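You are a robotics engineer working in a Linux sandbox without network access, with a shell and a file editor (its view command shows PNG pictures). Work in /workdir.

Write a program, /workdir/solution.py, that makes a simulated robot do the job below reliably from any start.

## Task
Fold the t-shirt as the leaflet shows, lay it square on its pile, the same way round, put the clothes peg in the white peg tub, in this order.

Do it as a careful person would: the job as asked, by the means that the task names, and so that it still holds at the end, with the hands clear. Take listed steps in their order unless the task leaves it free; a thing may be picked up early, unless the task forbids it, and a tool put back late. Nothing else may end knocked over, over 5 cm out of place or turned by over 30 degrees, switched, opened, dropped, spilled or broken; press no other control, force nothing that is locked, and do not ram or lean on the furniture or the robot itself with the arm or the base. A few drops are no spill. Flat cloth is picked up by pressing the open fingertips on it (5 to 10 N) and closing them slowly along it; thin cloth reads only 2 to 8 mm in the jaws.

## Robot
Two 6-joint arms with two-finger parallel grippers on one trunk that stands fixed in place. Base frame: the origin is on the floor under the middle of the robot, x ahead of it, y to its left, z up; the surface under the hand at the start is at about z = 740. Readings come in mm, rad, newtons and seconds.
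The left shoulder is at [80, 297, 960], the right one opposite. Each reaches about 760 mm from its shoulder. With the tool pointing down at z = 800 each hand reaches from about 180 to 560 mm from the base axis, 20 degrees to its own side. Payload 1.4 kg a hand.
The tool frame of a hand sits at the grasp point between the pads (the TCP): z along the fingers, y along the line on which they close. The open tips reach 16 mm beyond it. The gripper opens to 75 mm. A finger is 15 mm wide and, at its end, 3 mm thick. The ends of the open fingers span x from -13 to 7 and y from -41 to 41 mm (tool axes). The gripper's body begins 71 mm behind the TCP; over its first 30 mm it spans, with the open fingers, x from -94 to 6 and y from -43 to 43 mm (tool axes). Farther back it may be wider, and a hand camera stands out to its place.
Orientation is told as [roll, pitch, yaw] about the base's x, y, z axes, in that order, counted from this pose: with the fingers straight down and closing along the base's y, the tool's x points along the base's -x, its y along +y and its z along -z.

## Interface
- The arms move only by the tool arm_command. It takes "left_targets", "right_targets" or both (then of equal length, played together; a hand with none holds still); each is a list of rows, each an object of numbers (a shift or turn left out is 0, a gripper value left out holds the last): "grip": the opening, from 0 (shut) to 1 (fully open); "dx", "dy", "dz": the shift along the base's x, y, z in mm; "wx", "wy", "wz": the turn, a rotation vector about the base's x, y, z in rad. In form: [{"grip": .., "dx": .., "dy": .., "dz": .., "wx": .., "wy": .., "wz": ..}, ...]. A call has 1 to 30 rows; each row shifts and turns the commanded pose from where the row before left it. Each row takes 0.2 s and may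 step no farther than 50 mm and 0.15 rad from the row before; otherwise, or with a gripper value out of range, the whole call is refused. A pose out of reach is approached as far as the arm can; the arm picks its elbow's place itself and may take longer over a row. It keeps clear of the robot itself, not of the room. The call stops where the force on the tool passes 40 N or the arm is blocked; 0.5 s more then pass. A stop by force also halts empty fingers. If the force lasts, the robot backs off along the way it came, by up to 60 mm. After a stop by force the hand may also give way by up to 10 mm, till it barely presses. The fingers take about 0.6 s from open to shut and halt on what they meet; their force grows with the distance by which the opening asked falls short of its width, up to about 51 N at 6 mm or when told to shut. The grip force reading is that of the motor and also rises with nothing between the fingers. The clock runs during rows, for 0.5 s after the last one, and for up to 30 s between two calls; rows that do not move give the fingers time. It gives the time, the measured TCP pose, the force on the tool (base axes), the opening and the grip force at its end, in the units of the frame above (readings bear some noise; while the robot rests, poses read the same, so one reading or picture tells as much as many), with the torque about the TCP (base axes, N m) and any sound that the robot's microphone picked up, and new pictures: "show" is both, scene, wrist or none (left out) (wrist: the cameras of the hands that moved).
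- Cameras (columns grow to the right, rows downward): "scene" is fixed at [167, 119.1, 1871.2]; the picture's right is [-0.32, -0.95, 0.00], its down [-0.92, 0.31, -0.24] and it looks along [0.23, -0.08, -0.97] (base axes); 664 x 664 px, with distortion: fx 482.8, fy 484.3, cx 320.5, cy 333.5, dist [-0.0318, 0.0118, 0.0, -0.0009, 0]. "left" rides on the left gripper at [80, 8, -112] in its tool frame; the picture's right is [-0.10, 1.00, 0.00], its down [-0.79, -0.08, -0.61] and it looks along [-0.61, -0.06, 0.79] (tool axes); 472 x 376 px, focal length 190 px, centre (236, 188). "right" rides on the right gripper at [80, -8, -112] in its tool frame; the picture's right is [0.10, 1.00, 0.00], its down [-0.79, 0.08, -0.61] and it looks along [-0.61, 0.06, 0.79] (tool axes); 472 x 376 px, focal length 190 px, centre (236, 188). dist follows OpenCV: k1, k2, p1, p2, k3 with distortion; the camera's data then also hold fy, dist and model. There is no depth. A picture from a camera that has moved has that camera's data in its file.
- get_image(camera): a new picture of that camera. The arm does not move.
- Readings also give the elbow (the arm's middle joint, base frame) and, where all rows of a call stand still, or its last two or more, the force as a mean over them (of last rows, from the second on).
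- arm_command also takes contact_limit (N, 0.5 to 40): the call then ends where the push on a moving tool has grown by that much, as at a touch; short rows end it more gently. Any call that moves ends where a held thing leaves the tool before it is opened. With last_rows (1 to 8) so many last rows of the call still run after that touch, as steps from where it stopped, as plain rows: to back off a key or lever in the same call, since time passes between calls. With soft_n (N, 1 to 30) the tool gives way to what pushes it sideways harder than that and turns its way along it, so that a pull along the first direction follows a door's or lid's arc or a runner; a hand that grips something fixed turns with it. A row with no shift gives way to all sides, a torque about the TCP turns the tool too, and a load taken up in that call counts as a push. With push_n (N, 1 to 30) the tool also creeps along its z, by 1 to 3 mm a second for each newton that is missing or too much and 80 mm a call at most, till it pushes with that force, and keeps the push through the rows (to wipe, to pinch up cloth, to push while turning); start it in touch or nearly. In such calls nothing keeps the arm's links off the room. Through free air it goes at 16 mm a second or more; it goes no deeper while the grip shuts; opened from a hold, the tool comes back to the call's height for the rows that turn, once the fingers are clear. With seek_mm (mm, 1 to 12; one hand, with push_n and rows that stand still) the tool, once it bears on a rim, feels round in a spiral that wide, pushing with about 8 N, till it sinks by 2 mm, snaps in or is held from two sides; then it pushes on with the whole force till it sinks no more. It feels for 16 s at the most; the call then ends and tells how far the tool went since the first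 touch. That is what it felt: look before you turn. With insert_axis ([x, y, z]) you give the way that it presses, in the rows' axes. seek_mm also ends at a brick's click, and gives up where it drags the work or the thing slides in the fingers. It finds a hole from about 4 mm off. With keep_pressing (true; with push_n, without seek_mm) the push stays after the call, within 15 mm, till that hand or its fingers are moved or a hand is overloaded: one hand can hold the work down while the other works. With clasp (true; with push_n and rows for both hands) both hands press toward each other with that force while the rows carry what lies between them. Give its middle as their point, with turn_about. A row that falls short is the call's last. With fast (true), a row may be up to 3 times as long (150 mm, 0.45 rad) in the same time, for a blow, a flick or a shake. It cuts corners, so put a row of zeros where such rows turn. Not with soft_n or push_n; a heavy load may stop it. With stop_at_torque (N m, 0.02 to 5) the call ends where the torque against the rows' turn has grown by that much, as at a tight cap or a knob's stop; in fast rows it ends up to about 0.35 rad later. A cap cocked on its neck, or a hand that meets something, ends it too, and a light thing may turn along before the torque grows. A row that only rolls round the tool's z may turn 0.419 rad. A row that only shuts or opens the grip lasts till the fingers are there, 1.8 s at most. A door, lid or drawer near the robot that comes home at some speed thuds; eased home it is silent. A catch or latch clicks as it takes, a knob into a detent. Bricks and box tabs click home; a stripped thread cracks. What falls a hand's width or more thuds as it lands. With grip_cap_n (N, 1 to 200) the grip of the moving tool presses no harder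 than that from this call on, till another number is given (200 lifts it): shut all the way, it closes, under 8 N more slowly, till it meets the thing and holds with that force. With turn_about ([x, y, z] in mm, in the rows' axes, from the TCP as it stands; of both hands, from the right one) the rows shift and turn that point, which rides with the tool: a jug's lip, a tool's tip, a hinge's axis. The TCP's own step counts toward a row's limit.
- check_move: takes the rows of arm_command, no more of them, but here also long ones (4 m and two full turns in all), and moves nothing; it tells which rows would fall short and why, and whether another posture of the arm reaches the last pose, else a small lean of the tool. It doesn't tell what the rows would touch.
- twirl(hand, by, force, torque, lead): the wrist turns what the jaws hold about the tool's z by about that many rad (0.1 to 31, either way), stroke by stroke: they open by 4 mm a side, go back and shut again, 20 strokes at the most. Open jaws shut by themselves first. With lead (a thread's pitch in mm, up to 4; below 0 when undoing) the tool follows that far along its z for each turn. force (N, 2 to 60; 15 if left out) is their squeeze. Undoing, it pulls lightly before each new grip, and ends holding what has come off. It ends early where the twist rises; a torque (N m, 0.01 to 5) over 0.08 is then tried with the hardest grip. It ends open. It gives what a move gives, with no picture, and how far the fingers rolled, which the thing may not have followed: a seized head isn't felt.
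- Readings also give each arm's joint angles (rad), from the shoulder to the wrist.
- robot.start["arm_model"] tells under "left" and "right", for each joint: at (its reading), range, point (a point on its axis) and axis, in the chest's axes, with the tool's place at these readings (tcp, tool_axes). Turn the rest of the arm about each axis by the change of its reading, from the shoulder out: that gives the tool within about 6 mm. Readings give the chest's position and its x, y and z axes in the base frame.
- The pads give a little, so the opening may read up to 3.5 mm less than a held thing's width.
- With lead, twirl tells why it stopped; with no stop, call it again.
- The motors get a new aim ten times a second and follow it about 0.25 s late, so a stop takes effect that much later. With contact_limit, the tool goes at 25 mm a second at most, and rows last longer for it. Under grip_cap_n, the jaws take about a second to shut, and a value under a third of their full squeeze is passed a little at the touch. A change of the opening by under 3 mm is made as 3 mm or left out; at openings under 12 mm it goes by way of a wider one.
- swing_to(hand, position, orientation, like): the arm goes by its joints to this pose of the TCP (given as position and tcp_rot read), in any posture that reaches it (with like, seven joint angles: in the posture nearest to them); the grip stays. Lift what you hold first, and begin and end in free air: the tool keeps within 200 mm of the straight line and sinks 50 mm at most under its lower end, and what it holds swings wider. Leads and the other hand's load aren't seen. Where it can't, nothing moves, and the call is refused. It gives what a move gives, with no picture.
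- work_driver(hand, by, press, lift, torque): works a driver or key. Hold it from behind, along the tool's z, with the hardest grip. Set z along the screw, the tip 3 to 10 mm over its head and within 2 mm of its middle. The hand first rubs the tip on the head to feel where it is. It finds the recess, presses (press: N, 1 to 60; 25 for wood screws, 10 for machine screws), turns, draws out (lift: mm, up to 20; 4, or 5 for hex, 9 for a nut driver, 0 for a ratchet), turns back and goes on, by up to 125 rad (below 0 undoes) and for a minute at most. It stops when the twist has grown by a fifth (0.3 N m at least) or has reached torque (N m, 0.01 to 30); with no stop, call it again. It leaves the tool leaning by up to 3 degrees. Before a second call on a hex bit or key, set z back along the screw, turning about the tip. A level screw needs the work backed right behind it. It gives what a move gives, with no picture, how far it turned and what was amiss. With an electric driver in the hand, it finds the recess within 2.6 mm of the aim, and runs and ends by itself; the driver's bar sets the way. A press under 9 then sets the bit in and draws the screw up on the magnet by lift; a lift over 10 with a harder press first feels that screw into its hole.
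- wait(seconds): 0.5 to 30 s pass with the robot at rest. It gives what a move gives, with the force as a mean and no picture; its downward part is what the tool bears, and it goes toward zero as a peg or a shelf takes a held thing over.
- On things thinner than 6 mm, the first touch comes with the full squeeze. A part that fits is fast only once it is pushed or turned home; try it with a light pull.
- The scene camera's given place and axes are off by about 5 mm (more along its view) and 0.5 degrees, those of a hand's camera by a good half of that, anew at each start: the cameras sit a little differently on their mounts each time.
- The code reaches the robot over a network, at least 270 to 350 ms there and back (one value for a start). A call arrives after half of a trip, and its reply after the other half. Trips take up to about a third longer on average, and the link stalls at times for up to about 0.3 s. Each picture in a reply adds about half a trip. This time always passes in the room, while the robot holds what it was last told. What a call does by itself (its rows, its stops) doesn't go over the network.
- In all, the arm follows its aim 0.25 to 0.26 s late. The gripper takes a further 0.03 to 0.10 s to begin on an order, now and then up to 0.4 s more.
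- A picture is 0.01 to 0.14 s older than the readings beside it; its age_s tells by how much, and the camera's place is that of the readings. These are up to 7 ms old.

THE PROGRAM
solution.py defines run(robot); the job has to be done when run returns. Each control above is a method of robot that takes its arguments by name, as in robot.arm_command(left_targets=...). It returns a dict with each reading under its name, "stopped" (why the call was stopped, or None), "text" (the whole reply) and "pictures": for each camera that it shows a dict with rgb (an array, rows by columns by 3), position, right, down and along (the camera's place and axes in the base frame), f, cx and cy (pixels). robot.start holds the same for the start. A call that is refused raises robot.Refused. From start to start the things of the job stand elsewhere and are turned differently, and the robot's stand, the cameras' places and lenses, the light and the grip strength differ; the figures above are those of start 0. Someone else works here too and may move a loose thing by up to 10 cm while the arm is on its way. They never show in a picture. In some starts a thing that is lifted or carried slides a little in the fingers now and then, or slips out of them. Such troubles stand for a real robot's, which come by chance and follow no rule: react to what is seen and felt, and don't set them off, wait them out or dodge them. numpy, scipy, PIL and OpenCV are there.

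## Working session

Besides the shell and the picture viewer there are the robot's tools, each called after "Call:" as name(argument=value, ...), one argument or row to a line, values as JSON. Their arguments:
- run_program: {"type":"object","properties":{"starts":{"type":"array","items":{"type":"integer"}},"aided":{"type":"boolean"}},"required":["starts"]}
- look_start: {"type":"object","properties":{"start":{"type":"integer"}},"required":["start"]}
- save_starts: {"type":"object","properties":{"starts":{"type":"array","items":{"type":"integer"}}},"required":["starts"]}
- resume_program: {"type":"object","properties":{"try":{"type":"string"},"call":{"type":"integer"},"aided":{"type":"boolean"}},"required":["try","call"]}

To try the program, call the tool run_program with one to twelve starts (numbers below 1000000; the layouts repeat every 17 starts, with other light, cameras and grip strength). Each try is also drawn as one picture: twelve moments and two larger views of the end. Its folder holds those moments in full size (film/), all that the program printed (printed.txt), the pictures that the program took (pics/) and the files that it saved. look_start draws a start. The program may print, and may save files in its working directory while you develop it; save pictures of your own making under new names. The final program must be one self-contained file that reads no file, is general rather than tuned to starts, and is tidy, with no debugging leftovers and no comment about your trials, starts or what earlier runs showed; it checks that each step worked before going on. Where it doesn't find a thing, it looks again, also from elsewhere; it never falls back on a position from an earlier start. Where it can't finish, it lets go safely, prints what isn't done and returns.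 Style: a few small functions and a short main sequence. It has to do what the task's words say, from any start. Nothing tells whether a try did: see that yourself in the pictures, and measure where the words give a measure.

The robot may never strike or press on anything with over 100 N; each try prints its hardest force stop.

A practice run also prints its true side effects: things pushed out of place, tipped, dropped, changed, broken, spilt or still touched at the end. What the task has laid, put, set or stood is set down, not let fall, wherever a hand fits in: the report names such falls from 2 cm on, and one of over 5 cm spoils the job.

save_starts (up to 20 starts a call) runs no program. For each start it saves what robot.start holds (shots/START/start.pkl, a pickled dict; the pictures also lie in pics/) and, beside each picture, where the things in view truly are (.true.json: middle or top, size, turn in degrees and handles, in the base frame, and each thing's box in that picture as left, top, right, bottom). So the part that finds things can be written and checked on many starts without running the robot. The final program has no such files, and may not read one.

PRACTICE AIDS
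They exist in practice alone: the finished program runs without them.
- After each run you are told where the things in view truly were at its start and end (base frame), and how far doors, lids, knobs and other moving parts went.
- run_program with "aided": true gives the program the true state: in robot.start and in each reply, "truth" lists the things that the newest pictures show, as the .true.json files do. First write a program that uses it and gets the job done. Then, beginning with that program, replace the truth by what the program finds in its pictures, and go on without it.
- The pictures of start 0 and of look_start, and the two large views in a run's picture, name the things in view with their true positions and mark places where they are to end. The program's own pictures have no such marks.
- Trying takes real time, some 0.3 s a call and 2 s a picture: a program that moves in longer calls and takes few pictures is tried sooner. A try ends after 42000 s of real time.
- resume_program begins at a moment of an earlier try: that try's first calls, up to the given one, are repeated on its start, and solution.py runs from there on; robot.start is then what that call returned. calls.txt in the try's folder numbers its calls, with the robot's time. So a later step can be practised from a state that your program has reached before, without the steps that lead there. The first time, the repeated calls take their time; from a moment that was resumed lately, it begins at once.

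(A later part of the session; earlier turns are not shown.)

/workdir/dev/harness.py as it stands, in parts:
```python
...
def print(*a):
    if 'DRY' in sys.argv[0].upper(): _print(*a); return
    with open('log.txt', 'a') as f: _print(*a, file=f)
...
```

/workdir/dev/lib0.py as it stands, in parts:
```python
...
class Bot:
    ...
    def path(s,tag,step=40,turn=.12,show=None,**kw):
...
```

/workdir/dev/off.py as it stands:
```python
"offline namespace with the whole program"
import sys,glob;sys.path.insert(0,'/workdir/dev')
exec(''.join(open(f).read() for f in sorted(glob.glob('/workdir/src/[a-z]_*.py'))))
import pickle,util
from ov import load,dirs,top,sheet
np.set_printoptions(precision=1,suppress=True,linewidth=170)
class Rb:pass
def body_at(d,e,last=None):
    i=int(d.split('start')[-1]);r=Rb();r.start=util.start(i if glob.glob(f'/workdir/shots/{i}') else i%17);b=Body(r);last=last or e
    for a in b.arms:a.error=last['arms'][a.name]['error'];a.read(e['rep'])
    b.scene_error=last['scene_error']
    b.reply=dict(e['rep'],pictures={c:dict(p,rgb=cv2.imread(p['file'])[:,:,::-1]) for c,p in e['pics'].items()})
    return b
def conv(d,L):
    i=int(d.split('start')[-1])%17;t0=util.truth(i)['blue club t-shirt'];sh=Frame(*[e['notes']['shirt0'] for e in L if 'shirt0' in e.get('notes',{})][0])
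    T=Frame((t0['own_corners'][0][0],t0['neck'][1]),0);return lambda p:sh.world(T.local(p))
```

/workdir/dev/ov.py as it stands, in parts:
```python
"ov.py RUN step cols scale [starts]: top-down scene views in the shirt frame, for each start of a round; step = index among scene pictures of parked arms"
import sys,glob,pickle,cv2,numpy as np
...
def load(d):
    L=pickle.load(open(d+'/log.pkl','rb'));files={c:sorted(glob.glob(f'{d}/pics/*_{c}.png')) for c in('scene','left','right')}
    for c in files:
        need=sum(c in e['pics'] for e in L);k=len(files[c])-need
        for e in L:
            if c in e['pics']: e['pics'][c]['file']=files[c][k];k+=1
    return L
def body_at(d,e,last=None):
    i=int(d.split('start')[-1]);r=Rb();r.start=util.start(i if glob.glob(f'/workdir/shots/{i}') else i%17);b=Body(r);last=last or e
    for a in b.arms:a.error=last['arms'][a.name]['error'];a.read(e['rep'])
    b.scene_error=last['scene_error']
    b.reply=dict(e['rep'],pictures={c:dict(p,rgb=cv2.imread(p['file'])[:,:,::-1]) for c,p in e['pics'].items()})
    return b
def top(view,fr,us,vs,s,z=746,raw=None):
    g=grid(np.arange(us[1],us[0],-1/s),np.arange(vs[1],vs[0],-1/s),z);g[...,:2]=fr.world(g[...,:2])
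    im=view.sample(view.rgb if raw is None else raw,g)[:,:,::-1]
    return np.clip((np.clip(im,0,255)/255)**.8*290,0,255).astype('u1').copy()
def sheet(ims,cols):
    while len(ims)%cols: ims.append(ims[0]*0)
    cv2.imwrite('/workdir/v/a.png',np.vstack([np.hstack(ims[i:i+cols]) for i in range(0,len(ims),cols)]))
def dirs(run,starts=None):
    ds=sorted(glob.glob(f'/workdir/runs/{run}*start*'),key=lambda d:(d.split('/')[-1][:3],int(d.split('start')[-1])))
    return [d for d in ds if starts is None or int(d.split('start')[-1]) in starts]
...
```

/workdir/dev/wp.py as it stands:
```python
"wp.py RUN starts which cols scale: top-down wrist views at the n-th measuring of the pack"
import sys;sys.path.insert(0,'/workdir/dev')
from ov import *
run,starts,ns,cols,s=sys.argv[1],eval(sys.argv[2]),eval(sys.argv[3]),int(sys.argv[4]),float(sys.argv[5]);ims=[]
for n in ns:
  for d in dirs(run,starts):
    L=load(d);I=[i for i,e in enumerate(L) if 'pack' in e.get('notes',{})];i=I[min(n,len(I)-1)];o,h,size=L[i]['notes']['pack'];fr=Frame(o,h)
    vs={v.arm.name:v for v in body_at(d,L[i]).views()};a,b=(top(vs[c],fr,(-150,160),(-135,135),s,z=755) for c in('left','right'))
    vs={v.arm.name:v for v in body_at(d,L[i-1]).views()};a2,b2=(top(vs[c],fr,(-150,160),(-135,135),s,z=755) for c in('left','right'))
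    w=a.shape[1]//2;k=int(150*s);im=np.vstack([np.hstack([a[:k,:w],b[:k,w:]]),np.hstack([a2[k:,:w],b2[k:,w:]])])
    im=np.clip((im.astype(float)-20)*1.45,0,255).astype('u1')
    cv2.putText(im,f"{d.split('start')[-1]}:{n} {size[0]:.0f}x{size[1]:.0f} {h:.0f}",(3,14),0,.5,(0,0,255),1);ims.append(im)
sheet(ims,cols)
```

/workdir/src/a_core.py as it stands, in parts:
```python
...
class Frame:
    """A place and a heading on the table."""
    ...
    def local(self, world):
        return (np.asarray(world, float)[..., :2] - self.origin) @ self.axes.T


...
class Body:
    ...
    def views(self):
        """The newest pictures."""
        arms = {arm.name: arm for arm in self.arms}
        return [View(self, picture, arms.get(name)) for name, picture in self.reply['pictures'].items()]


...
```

View /workdir/v/a.png

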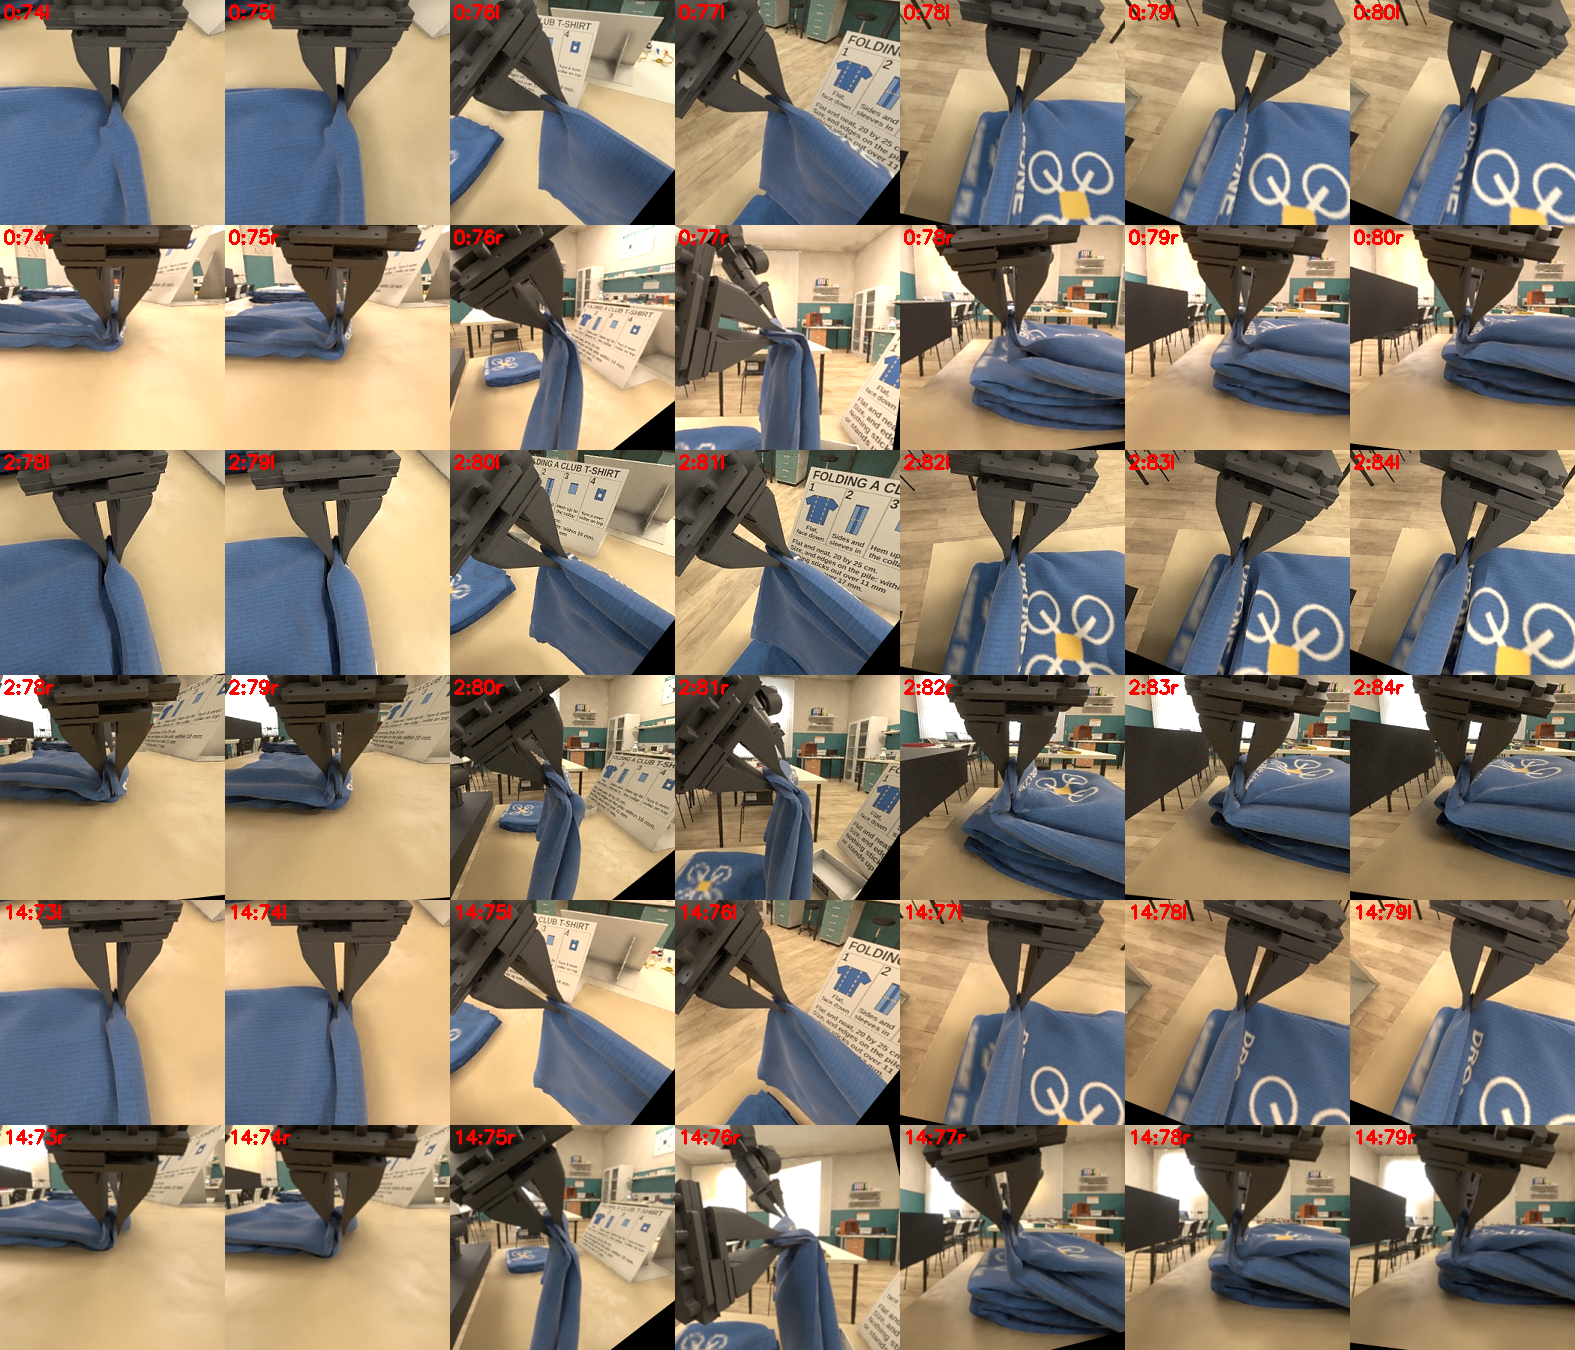

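```bash
cd /workdir && cat > /tmp/t2.py <<'E'
import sys;sys.path.insert(0,'/workdir/dev')
from off import *
for d in dirs('016'):
    L=load(d);I=[i for i,e in enumerate(L) if 'pack' in e.get('notes',{})]
    if len(I)<2: continue
    cv=conv(d,L);o,h,size=L[I[-1]]['notes']['pack'];fr=Frame(o,h)
    t=[t for t in L[I[-1]]['rep']['truth'] if 'club' in t['name']][0]
    c=fr.local([cv(p) for p in t['corners']]);c=c[np.argsort(np.arctan2(c[:,1],c[:,0]))]
    print(d.split('start')[-1],'pack',o,round(h,1),size,'true corners',c.round().astype(int).tolist(),'neck',fr.local(cv(t['neck'])).round())
    for e in L[I[-1]:]:
        if e['who']=='pinch_end' and 'left' in e['pics'] or e['who']=='pinch':
            print('     ',e['who'],[(a[0],fr.local(e['arms'][a]['tip']).round().tolist(),round(e['arms'][a]['tip'][2]),e['rep'][a+'_gripper_width']) for a in e['moved']])
    E=[e for e in L[I[-1]:] if e['who']=='lead'];P=Frame(*[e['notes']['pile'] for e in L if 'pile' in e.get('notes',{})][-1])
    for e in E[1],E[-1]: print('      lead',[(a[0],P.local(e['arms'][a]['tip']).round().tolist(),round(e['arms'][a]['tip'][2]),e['rep'][a+'_gripper_width']) for a in e['moved']])
E
python /tmp/t2.py
```

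```text
0 pack [363.9  33. ] -18.8 [232.8 212.7] true corners [[-109, -108], [111, -105], [107, 105], [-119, 85]] neck [-112.   -5.]
      pinch [('l', [86.0, 80.0], 747, 7.6), ('r', [90.0, -79.0], 746, 7.2)]
      pinch_end [('l', [86.0, 79.0], 755, 7.2), ('r', [84.0, -81.0], 759, 6.8)]
      lead [('l', [131.0, 84.0], 1016, 7.2), ('r', [121.0, -88.0], 1017, 6.5)]
      lead [('l', [-79.0, 85.0], 799, 7.2), ('r', [-80.0, -83.0], 805, 6.5)]
1 pack [357.7 -21.2] -21.1 [233.9 215. ] true corners [[-110, -96], [118, -105], [115, 107], [-105, 104]] neck [-116.    9.]
      pinch [('l', [96.0, 82.0], 745, 6.4), ('r', [100.0, -79.0], 750, 7.4)]
      pinch_end [('l', [94.0, 81.0], 754, 6.4), ('r', [95.0, -79.0], 762, 7.0)]
      lead [('l', [142.0, 85.0], 1017, 4.8), ('r', [139.0, -83.0], 1028, 6.7)]
      lead [('l', [-85.0, 87.0], 796, 4.5), ('r', [-78.0, -78.0], 806, 6.7)]
2 pack [363.6  10.1] -7.6 [230.6 211.4] true corners [[-111, -100], [116, -98], [116, 107], [-112, 95]] neck [-111.    2.]
      pinch [('l', [86.0, 80.0], 748, 7.0), ('r', [86.0, -77.0], 750, 8.4)]
      pinch_end [('l', [78.0, 80.0], 751, 7.0), ('r', [81.0, -77.0], 759, 8.2)]
      lead [('l', [127.0, 84.0], 1002, 6.8), ('r', [125.0, -83.0], 1008, 7.8)]
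      lead [('l', [-69.0, 85.0], 800, 6.7), ('r', [-68.0, -81.0], 805, 7.6)]
4 pack [369.8  37.1] -28.2 [230.5 209. ] true corners [[-112, -93], [111, -104], [107, 106], [-101, 105]] neck [-111.    3.]
      pinch [('l', [83.0, 79.0], 749, 8.4), ('r', [82.0, -80.0], 743, 8.9)]
      pinch_end [('l', [77.0, 78.0], 756, 8.4), ('r', [78.0, -77.0], 759, 8.9)]
      lead [('l', [120.0, 77.0], 1003, 7.9), ('r', [111.0, -91.0], 1011, 7.9)]
      lead [('l', [-72.0, 84.0], 800, 8.2), ('r', [-73.0, -81.0], 804, 7.7)]
5 pack [354.5  28.3] -19.7 [231.8 209.3] true corners [[-107, -93], [116, -105], [113, 104], [-112, 87]] neck [-114.   -6.]
      pinch [('l', [95.0, 80.0], 744, 6.7), ('r', [97.0, -79.0], 746, 6.5)]
      pinch_end [('l', [88.0, 80.0], 750, 6.7), ('r', [94.0, -74.0], 762, 6.5)]
      lead [('l', [134.0, 77.0], 1018, 6.3), ('r', [132.0, -93.0], 1032, 6.1)]
      lead [('l', [-85.0, 82.0], 798, 6.3), ('r', [-84.0, -87.0], 803, 5.4)]
6 pack [353.8  28.6] -9.6 [234.1 215.5] true corners [[-108, -100], [116, -107], [116, 106], [-114, 98]] neck [-115.   -5.]
      pinch [('l', [93.0, 83.0], 748, 7.0), ('r', [92.0, -82.0], 746, 7.8)]
      pinch_end [('l', [86.0, 82.0], 753, 7.0), ('r', [85.0, -83.0], 756, 7.4)]
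      lead [('l', [155.0, 42.0], 1037, 6.7), ('r', [136.0, -122.0], 1018, 7.4)]
      lead [('l', [-77.0, 68.0], 799, 6.3), ('r', [-65.0, -100.0], 804, 7.0)]
7 pack [350.4 -42.6] -12.8 [234.4 208.1] true corners [[-100, -103], [115, -100], [112, 99], [-101, 103]] neck [-114.   -1.]
      pinch [('l', [93.0, 81.0], 746, 6.5), ('r', [91.0, -78.0], 747, 7.6)]
      pinch_end [('l', [87.0, 79.0], 763, 6.5), ('r', [87.0, -77.0], 755, 7.2)]
      lead [('l', [127.0, 83.0], 1025, 6.5), ('r', [125.0, -83.0], 1018, 6.8)]
      lead [('l', [-83.0, 86.0], 799, 6.1), ('r', [-85.0, -77.0], 804, 6.8)]
8 pack [364.7   5.5] -17.5 [231.2 215.9] true corners [[-100, -103], [114, -103], [112, 97], [-102, 105]] neck [-112.    9.]
      pinch [('l', [90.0, 84.0], 745, 7.4), ('r', [93.0, -79.0], 749, 7.8)]
      pinch_end [('l', [84.0, 83.0], 753, 7.1), ('r', [84.0, -81.0], 758, 7.7)]
      lead [('l', [141.0, 87.0], 1017, 7.1), ('r', [135.0, -84.0], 1016, 7.3)]
      lead [('l', [-75.0, 88.0], 793, 7.1), ('r', [-68.0, -82.0], 802, 7.3)]
9 pack [352.8  -9.5] -13.1 [235.7 213.1] true corners [[-109, -96], [115, -102], [114, 111], [-104, 103]] neck [-115.    0.]
      pinch [('l', [101.0, 73.0], 748, 7.2), ('r', [104.0, -73.0], 745, 7.5)]
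      pinch_end [('l', [96.0, 71.0], 756, 7.0), ('r', [95.0, -72.0], 754, 7.5)]
      lead [('l', [136.0, 75.0], 1027, 6.8), ('r', [127.0, -77.0], 1030, 7.0)]
      lead [('l', [-90.0, 77.0], 799, 6.5), ('r', [-85.0, -76.0], 800, 7.0)]
12 pack [364.8 -48.9] -20.7 [228.6 221.4] true corners [[-101, -110], [109, -108], [111, 104], [-115, 101]] neck [-115.    3.]
      pinch [('l', [89.0, 86.0], 752, 7.6), ('r', [86.0, -84.0], 747, 6.8)]
      pinch_end [('l', [83.0, 84.0], 756, 7.4), ('r', [79.0, -86.0], 756, 6.8)]
      lead [('l', [112.0, 85.0], 1004, 7.0), ('r', [110.0, -90.0], 1014, 6.6)]
      lead [('l', [-80.0, 87.0], 805, 6.8), ('r', [-78.0, -83.0], 807, 6.4)]
14 pack [352.4  25.7] -9.8 [231.8 211.8] true corners [[-107, -99], [115, -106], [116, 107], [-111, 92]] neck [-114.   -5.]
      pinch [('l', [92.0, 85.0], 748, 6.6), ('r', [89.0, -84.0], 747, 8.4)]
      pinch_end [('l', [89.0, 84.0], 755, 6.6), ('r', [83.0, -85.0], 757, 8.4)]
      lead [('l', [137.0, 65.0], 1030, 6.3), ('r', [116.0, -103.0], 1009, 7.0)]
      lead [('l', [-73.0, 87.0], 800, 4.5), ('r', [-77.0, -89.0], 805, 7.0)]
```

```bash
cd /workdir && python dev/wp.py 016 "[0,1,2,4,5,6,7,8,9,12,14]" "[9]" 4 1.45
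```

```text
(no output)
```

View /workdir/v/a.png

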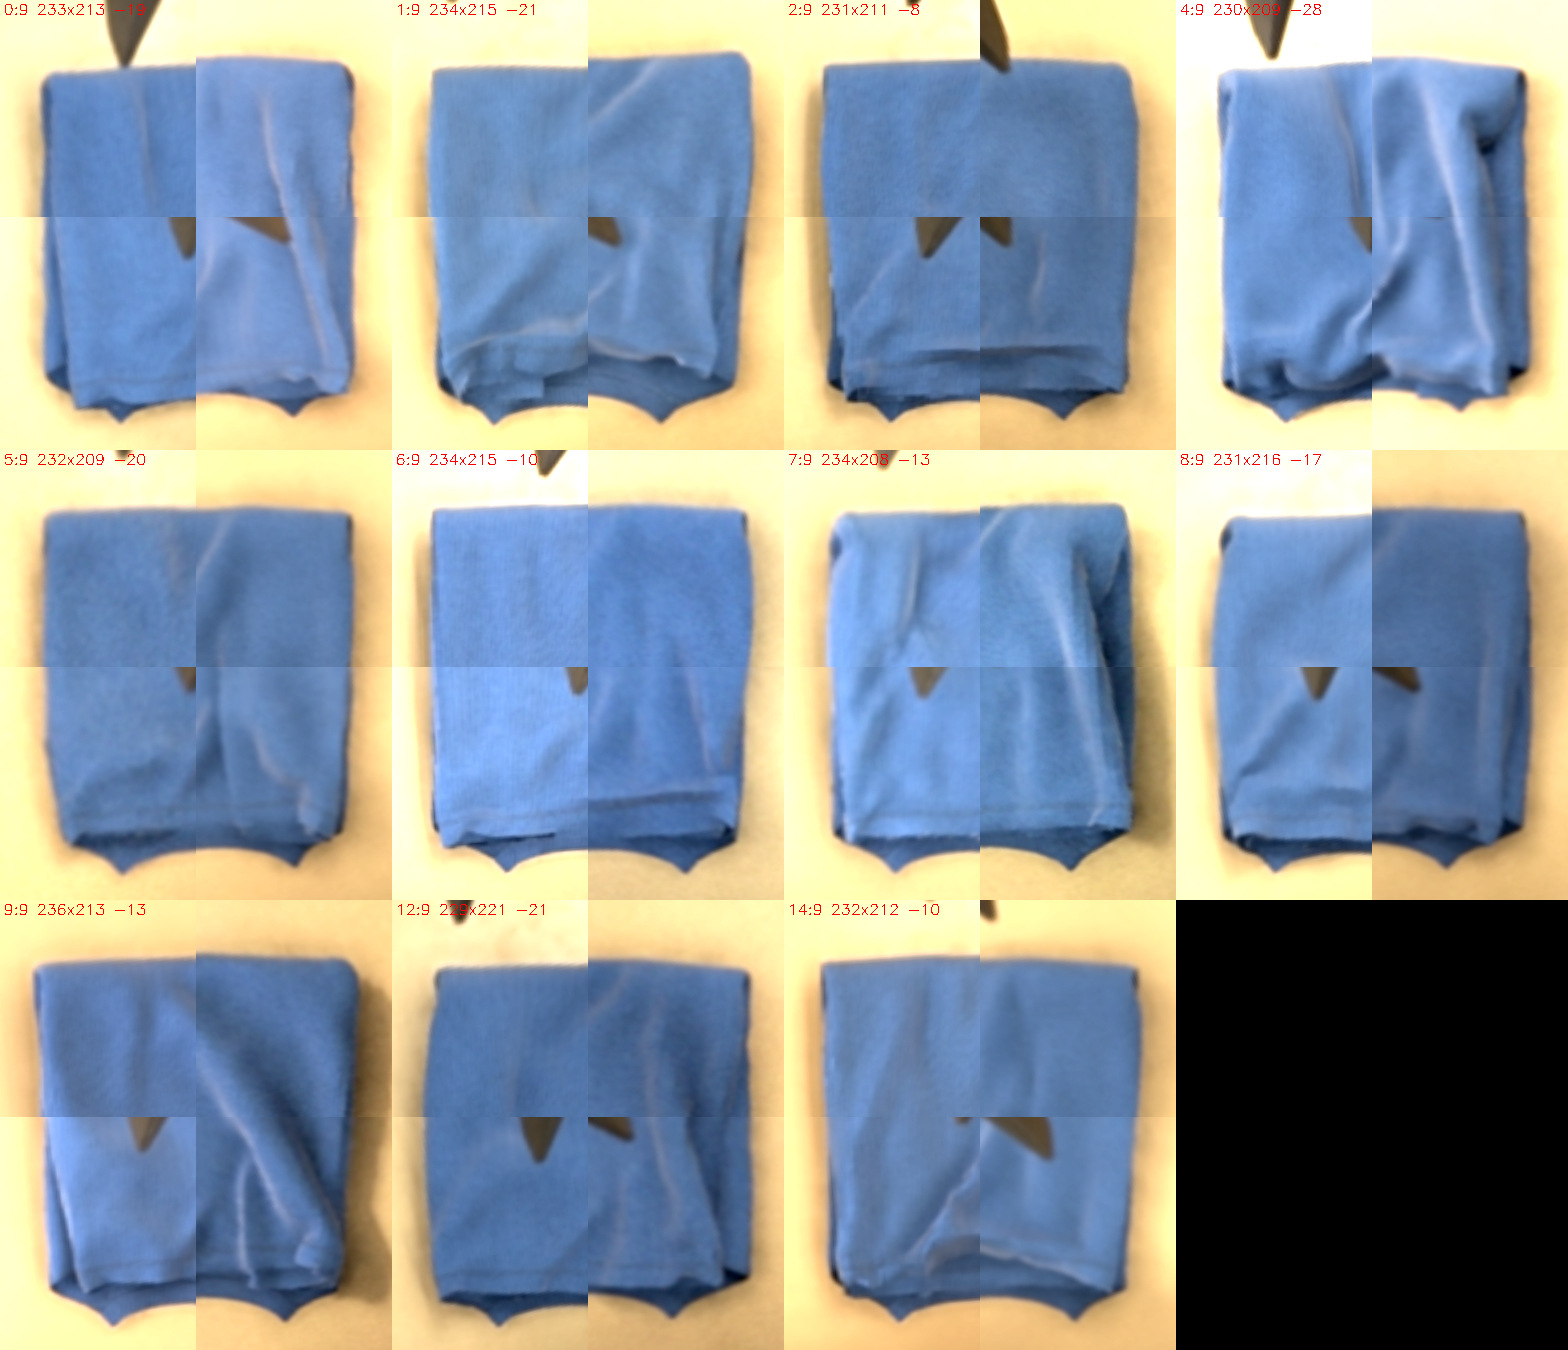

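```bash
cd /workdir && cat > dev/tr.py <<'E'
"tr.py RUN [starts]: true neck etc. in the pile's frame during the lay"
import sys;sys.path.insert(0,'/workdir/dev')
from off import *
for d in dirs(sys.argv[1],eval(sys.argv[2]) if len(sys.argv)>2 else None):
    L=load(d);cv=conv(d,L);P=[e['notes']['pilefit'] for e in L if 'pilefit' in e.get('notes',{})]
    if not P: continue
    P=Frame(*P[0][:2]);print(d.split('start')[-1]);k0=[k for k,e in enumerate(L) if e['who']=='lead'][0]
    f=lambda p:np.r_[P.local(cv(p)),p[2]-781].round().astype(int).tolist()
    for e in L[k0+1:]:
        if e['who'] not in('lead','let_go'): continue
        T=e['rep'].get('truth',[]);t=[t for t in T if 'club' in t['name']];p=[t for t in T if 'folded' in t['name'] and t['centre'][2]>760]
        print('  ',e['who'][:4],*[np.r_[P.local(e['arms'][a]['tip']),e['arms'][a]['tip'][2]-781].round().astype(int).tolist() for a in ('left','right')],
          *(['neck',f(t[0]['neck']),'hem',f(t[0]['own_corners'][0]),f(t[0]['own_corners'][1]),'top',t[0]['top_z']-781] if t and 'neck' in t[0] else []),*(['pile',f(p[0]['centre'])[:2],round(p[0]['yaw']+90-P.heading)] if p else []))
E
python dev/tr.py 016
```

```text
0
   lead [133, 89, 235] [127, -83, 236] neck [148, 0, 23] hem [136, 60, 26] [133, -82, 23] top 255.0 pile [4, 2] 1
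   lead [-55, 84, 50] [-52, -85, 54] neck [140, 9, -7] hem [123, 54, 9] [121, -104, -11] top 72.0 pile [4, 2] 1
   lead [-70, 87, 30] [-68, -83, 35] neck [131, 7, -5] hem [113, 53, 9] [111, -106, -5] top 52.0 pile [4, 2] 1
   lead [-77, 86, 18] [-74, -83, 24] neck [128, 4, -2] hem [111, 53, 10] [108, -107, -4] top 42.0 pile [4, 2] 1
   let_ [-111, 97, 94] [-121, -83, 87] neck [123, -2, 1] hem [111, 52, 8] [107, -108, -5] top 31.0 pile [4, 2] 1
1
   lead [142, 85, 236] [139, -83, 247] neck [154, 7, 13] hem [134, 86, 23] [136, -83, 46] top 255.0 pile [7, 0] 2
   lead [-54, 86, 53] [-56, -82, 53] neck [140, 3, -23] hem [131, 100, -8] [98, -92, 7] top 72.0 pile [7, 0] 2
   lead [-77, 87, 30] [-73, -83, 38] neck [136, 2, -8] hem [118, 101, 3] [83, -94, 8] top 50.0 pile [7, 0] 2
   lead [-85, 87, 15] [-78, -78, 25] neck [134, 4, -5] hem [116, 102, 4] [81, -93, 8] top 36.0 pile [7, 0] 2
   let_ [-117, 94, 91] [-127, -86, 102] neck [132, -2, -1] hem [116, 102, 5] [79, -96, 8] top 31.0
2
   lead [127, 84, 221] [125, -83, 227] neck [143, 5, 11] hem [119, 80, 21] [125, -74, 28] top 241.0 pile [5, 4] 1
   lead [-48, 85, 45] [-42, -78, 57] neck [132, 1, -9] hem [99, 82, 9] [100, -82, 3] top 78.0 pile [5, 4] 1
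   lead [-65, 81, 31] [-62, -88, 27] neck [125, 3, 1] hem [84, 84, 10] [92, -82, 4] top 53.0 pile [5, 4] 1
   lead [-69, 85, 19] [-68, -81, 24] neck [122, 3, 2] hem [84, 85, 10] [91, -84, 6] top 47.0 pile [5, 4] 1
   let_ [-89, 92, 91] [-98, -88, 86] neck [119, 1, 2] hem [83, 85, 9] [90, -86, 5] top 38.0
4
   lead [124, 84, 222] [121, -84, 230] neck [171, -6, 28] hem [144, 59, 30] [156, -41, 31] top 252.0 pile [7, 3] 2
   lead [-42, 84, 48] [-42, -82, 57] neck [136, -7, -13] hem [98, 45, 13] [110, -53, 11] top 85.0 pile [7, 3] 2
   lead [-59, 85, 29] [-61, -83, 31] neck [125, -12, 2] hem [85, 43, 16] [95, -51, 10] top 60.0 pile [7, 3] 2
   lead [-68, 84, 19] [-63, -80, 23] neck [121, -11, 2] hem [81, 45, 17] [92, -51, 10] top 53.0 pile [7, 3] 2
   let_ [-117, 94, 91] [-122, -81, 95] neck [106, 11, 2] hem [66, 58, 10] [87, -39, 8] top 36.0 pile [7, 3] 2
5
   lead [135, 83, 237] [136, -86, 251] neck [160, -20, 28] hem [138, 44, 39] [166, -72, 49] top 264.0 pile [2, 4] 1
   lead [-58, 81, 49] [-56, -84, 63] neck [130, -12, -17] hem [114, 50, 7] [111, -85, 2] top 87.0 pile [2, 4] 1
   lead [-75, 86, 30] [-72, -81, 39] neck [127, -10, -7] hem [105, 51, 8] [99, -87, 5] top 62.0 pile [2, 4] 1
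   lead [-85, 84, 17] [-81, -84, 22] neck [125, -11, -4] hem [103, 50, 10] [95, -88, 5] top 47.0 pile [2, 4] 1
   let_ [-96, 102, 92] [-99, -92, 64] neck [126, -12, -4] hem [104, 51, 9] [95, -89, 5] top 37.0 pile [2, 4] 1
6
   lead [152, 45, 256] [124, -119, 237] neck [175, -44, 30] hem [172, 39, 47] [153, -94, 45] top 274.0 pile [4, 7] 1
   lead [-48, 72, 59] [-53, -95, 52] neck [141, -37, -28] hem [136, 63, -5] [122, -89, -5] top 73.0 pile [4, 7] 1
   lead [-70, 82, 31] [-72, -87, 35] neck [129, -40, -18] hem [124, 62, 4] [103, -91, 2] top 60.0 pile [-5, 11] -3
   lead [-78, 83, 18] [-76, -85, 23] neck [129, -39, -16] hem [123, 63, 5] [103, -91, 3] top 48.0 pile [-5, 11] -3
   let_ [-99, 98, 90] [-94, -89, 85] neck [129, -38, -18] hem [122, 63, 5] [103, -91, 3] top 32.0 pile [-5, 11] -3
7
   lead [133, 84, 244] [133, -82, 237] neck [179, -1, 25] hem [150, 83, 36] [148, -59, 39] top 269.0 pile [7, -2] 1
   lead [-45, 86, 59] [-51, -81, 57] neck [138, -15, -24] hem [113, 76, 2] [99, -72, 7] top 85.0 pile [7, -2] 1
   lead [-70, 84, 28] [-67, -83, 33] neck [135, -20, -8] hem [103, 76, 4] [85, -79, 6] top 62.0 pile [7, -2] 1
   lead [-78, 83, 18] [-77, -80, 23] neck [133, -21, -5] hem [102, 75, 4] [82, -80, 6] top 52.0 pile [7, -2] 1
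   let_ [-92, 85, 98] [-90, -83, 84] neck [133, -22, -4] hem [102, 75, 4] [83, -80, 5] top 35.0 pile [7, -2] 1
8
   lead [141, 87, 236] [135, -84, 235] neck [173, 16, 21] hem [150, 96, 31] [153, -53, 28] top 260.0 pile [9, 4] 2
   lead [-52, 85, 50] [-50, -85, 60] neck [140, 14, -13] hem [125, 88, -1] [125, -88, 1] top 76.0 pile [9, 4] 2
   lead [-68, 87, 25] [-65, -85, 31] neck [137, 15, -6] hem [120, 89, 3] [120, -89, 4] top 51.0 pile [9, 4] 2
   lead [-75, 88, 12] [-68, -82, 21] neck [134, 16, -5] hem [118, 90, 4] [119, -88, 5] top 38.0 pile [9, 4] 2
   let_ [-113, 101, 91] [-127, -87, 80] neck [126, 6, 1] hem [115, 90, 5] [110, -94, 6] top 29.0
9
   lead [136, 75, 246] [127, -77, 249] neck [166, -7, 20] hem [155, 64, 37] [137, -82, 37] top 265.0 pile [6, 3] 2
   lead [-62, 76, 55] [-61, -77, 58] neck [137, -16, -18] hem [111, 67, 2] [99, -102, -7] top 78.0 pile [6, 3] 2
   lead [-81, 78, 30] [-78, -74, 33] neck [134, -18, -9] hem [101, 65, 2] [91, -104, -4] top 52.0 pile [6, 3] 2
   lead [-90, 77, 18] [-85, -76, 19] neck [132, -17, -3] hem [96, 65, 4] [90, -104, -4] top 38.0 pile [6, 3] 2
   let_ [-123, 89, 94] [-138, -71, 94] neck [124, -20, 2] hem [94, 63, 5] [85, -105, -4] top 37.0
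12
   lead [118, 86, 223] [119, -88, 233] neck [151, -2, 9] hem [128, 76, 22] [123, -83, 21] top 249.0 pile [8, -1] 1
   lead [-51, 86, 48] [-52, -87, 45] neck [137, 3, -18] hem [109, 82, 4] [82, -95, 8] top 72.0 pile [8, -1] 1
   lead [-67, 86, 35] [-64, -86, 44] neck [133, 1, -8] hem [103, 82, 5] [69, -97, 8] top 64.0 pile [8, -1] 1
   lead [-73, 85, 24] [-69, -85, 26] neck [132, 1, -4] hem [102, 82, 5] [68, -98, 8] top 48.0 pile [8, -1] 1
   let_ [-129, 88, 100] [-133, -81, 102] neck [125, -7, 2] hem [102, 82, 5] [66, -99, 8] top 32.0 pile [8, -1] 1
14
   lead [136, 74, 249] [119, -95, 228] neck [170, -28, 26] hem [152, 82, 39] [152, -88, 38] top 264.0 pile [0, 5] 2
   lead [-49, 85, 55] [-54, -92, 56] neck [133, -49, -23] hem [124, 83, -3] [105, -103, -8] top 83.0 pile [0, 5] 2
   lead [-68, 88, 31] [-70, -90, 31] neck [126, -52, -10] hem [114, 81, 4] [90, -105, -5] top 60.0 pile [0, 5] 2
   lead [-75, 90, 19] [-74, -86, 24] neck [125, -52, -6] hem [112, 81, 6] [88, -105, -5] top 54.0 pile [0, 5] 2
   let_ [-102, 104, 93] [-106, -94, 90] neck [124, -48, -2] hem [111, 82, 6] [87, -104, -5] top 34.0
```

```bash
cd /workdir && cat > dev/ld.py <<'E'
"ld.py RUN starts cols scale slice: top-down scene and left views at the steps of the lay, in the fitted pile frame"
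import sys;sys.path.insert(0,'/workdir/dev')
from ov import *
run,starts,cols,s,sel=sys.argv[1],eval(sys.argv[2]),int(sys.argv[3]),float(sys.argv[4]),eval(sys.argv[5]);ims=[];cams=(sys.argv[6:] or ['scene,left'])[0].split(',')
for d in dirs(run,starts):
    L=load(d);P=[e['notes']['pilefit'] for e in L if 'pilefit' in e.get('notes',{})];fr=Frame(*P[0][:2]);k0=[k for k,e in enumerate(L) if e['who']=='lead'][0]
    for c in cams:
      for i,e in [(i,e) for i,e in enumerate(L) if i>=k0 and e['who'] in('lead','let_go') and c in e['pics']][sel]:
        b=body_at(d,e);v=[v for v in b.views() if (v.arm.name if v.arm else 'scene')==c][0]
        im=top(v,fr,(-150,170),(-150,150),s,z=802,raw=b.reply['pictures'][c]['rgb'])
        cv2.rectangle(im,(int((150-101)*s),int((170-113)*s)),(int((150+101)*s),int((170+113)*s)),(0,0,255),1)
        cv2.putText(im,d.split('start')[-1]+':'+str(i+1),(3,14),0,.5,(0,0,255),1);ims.append(im)
sheet(ims,cols)
E
python dev/ld.py 016 "[0,6,9,14]" 6 0.9 "[slice(-4,None,1)][0]" >/dev/null; python dev/ld.py 016 "[0,6,7,9,14]" 6 0.9 "slice(-3,None)"
```

```text
(no output)
```

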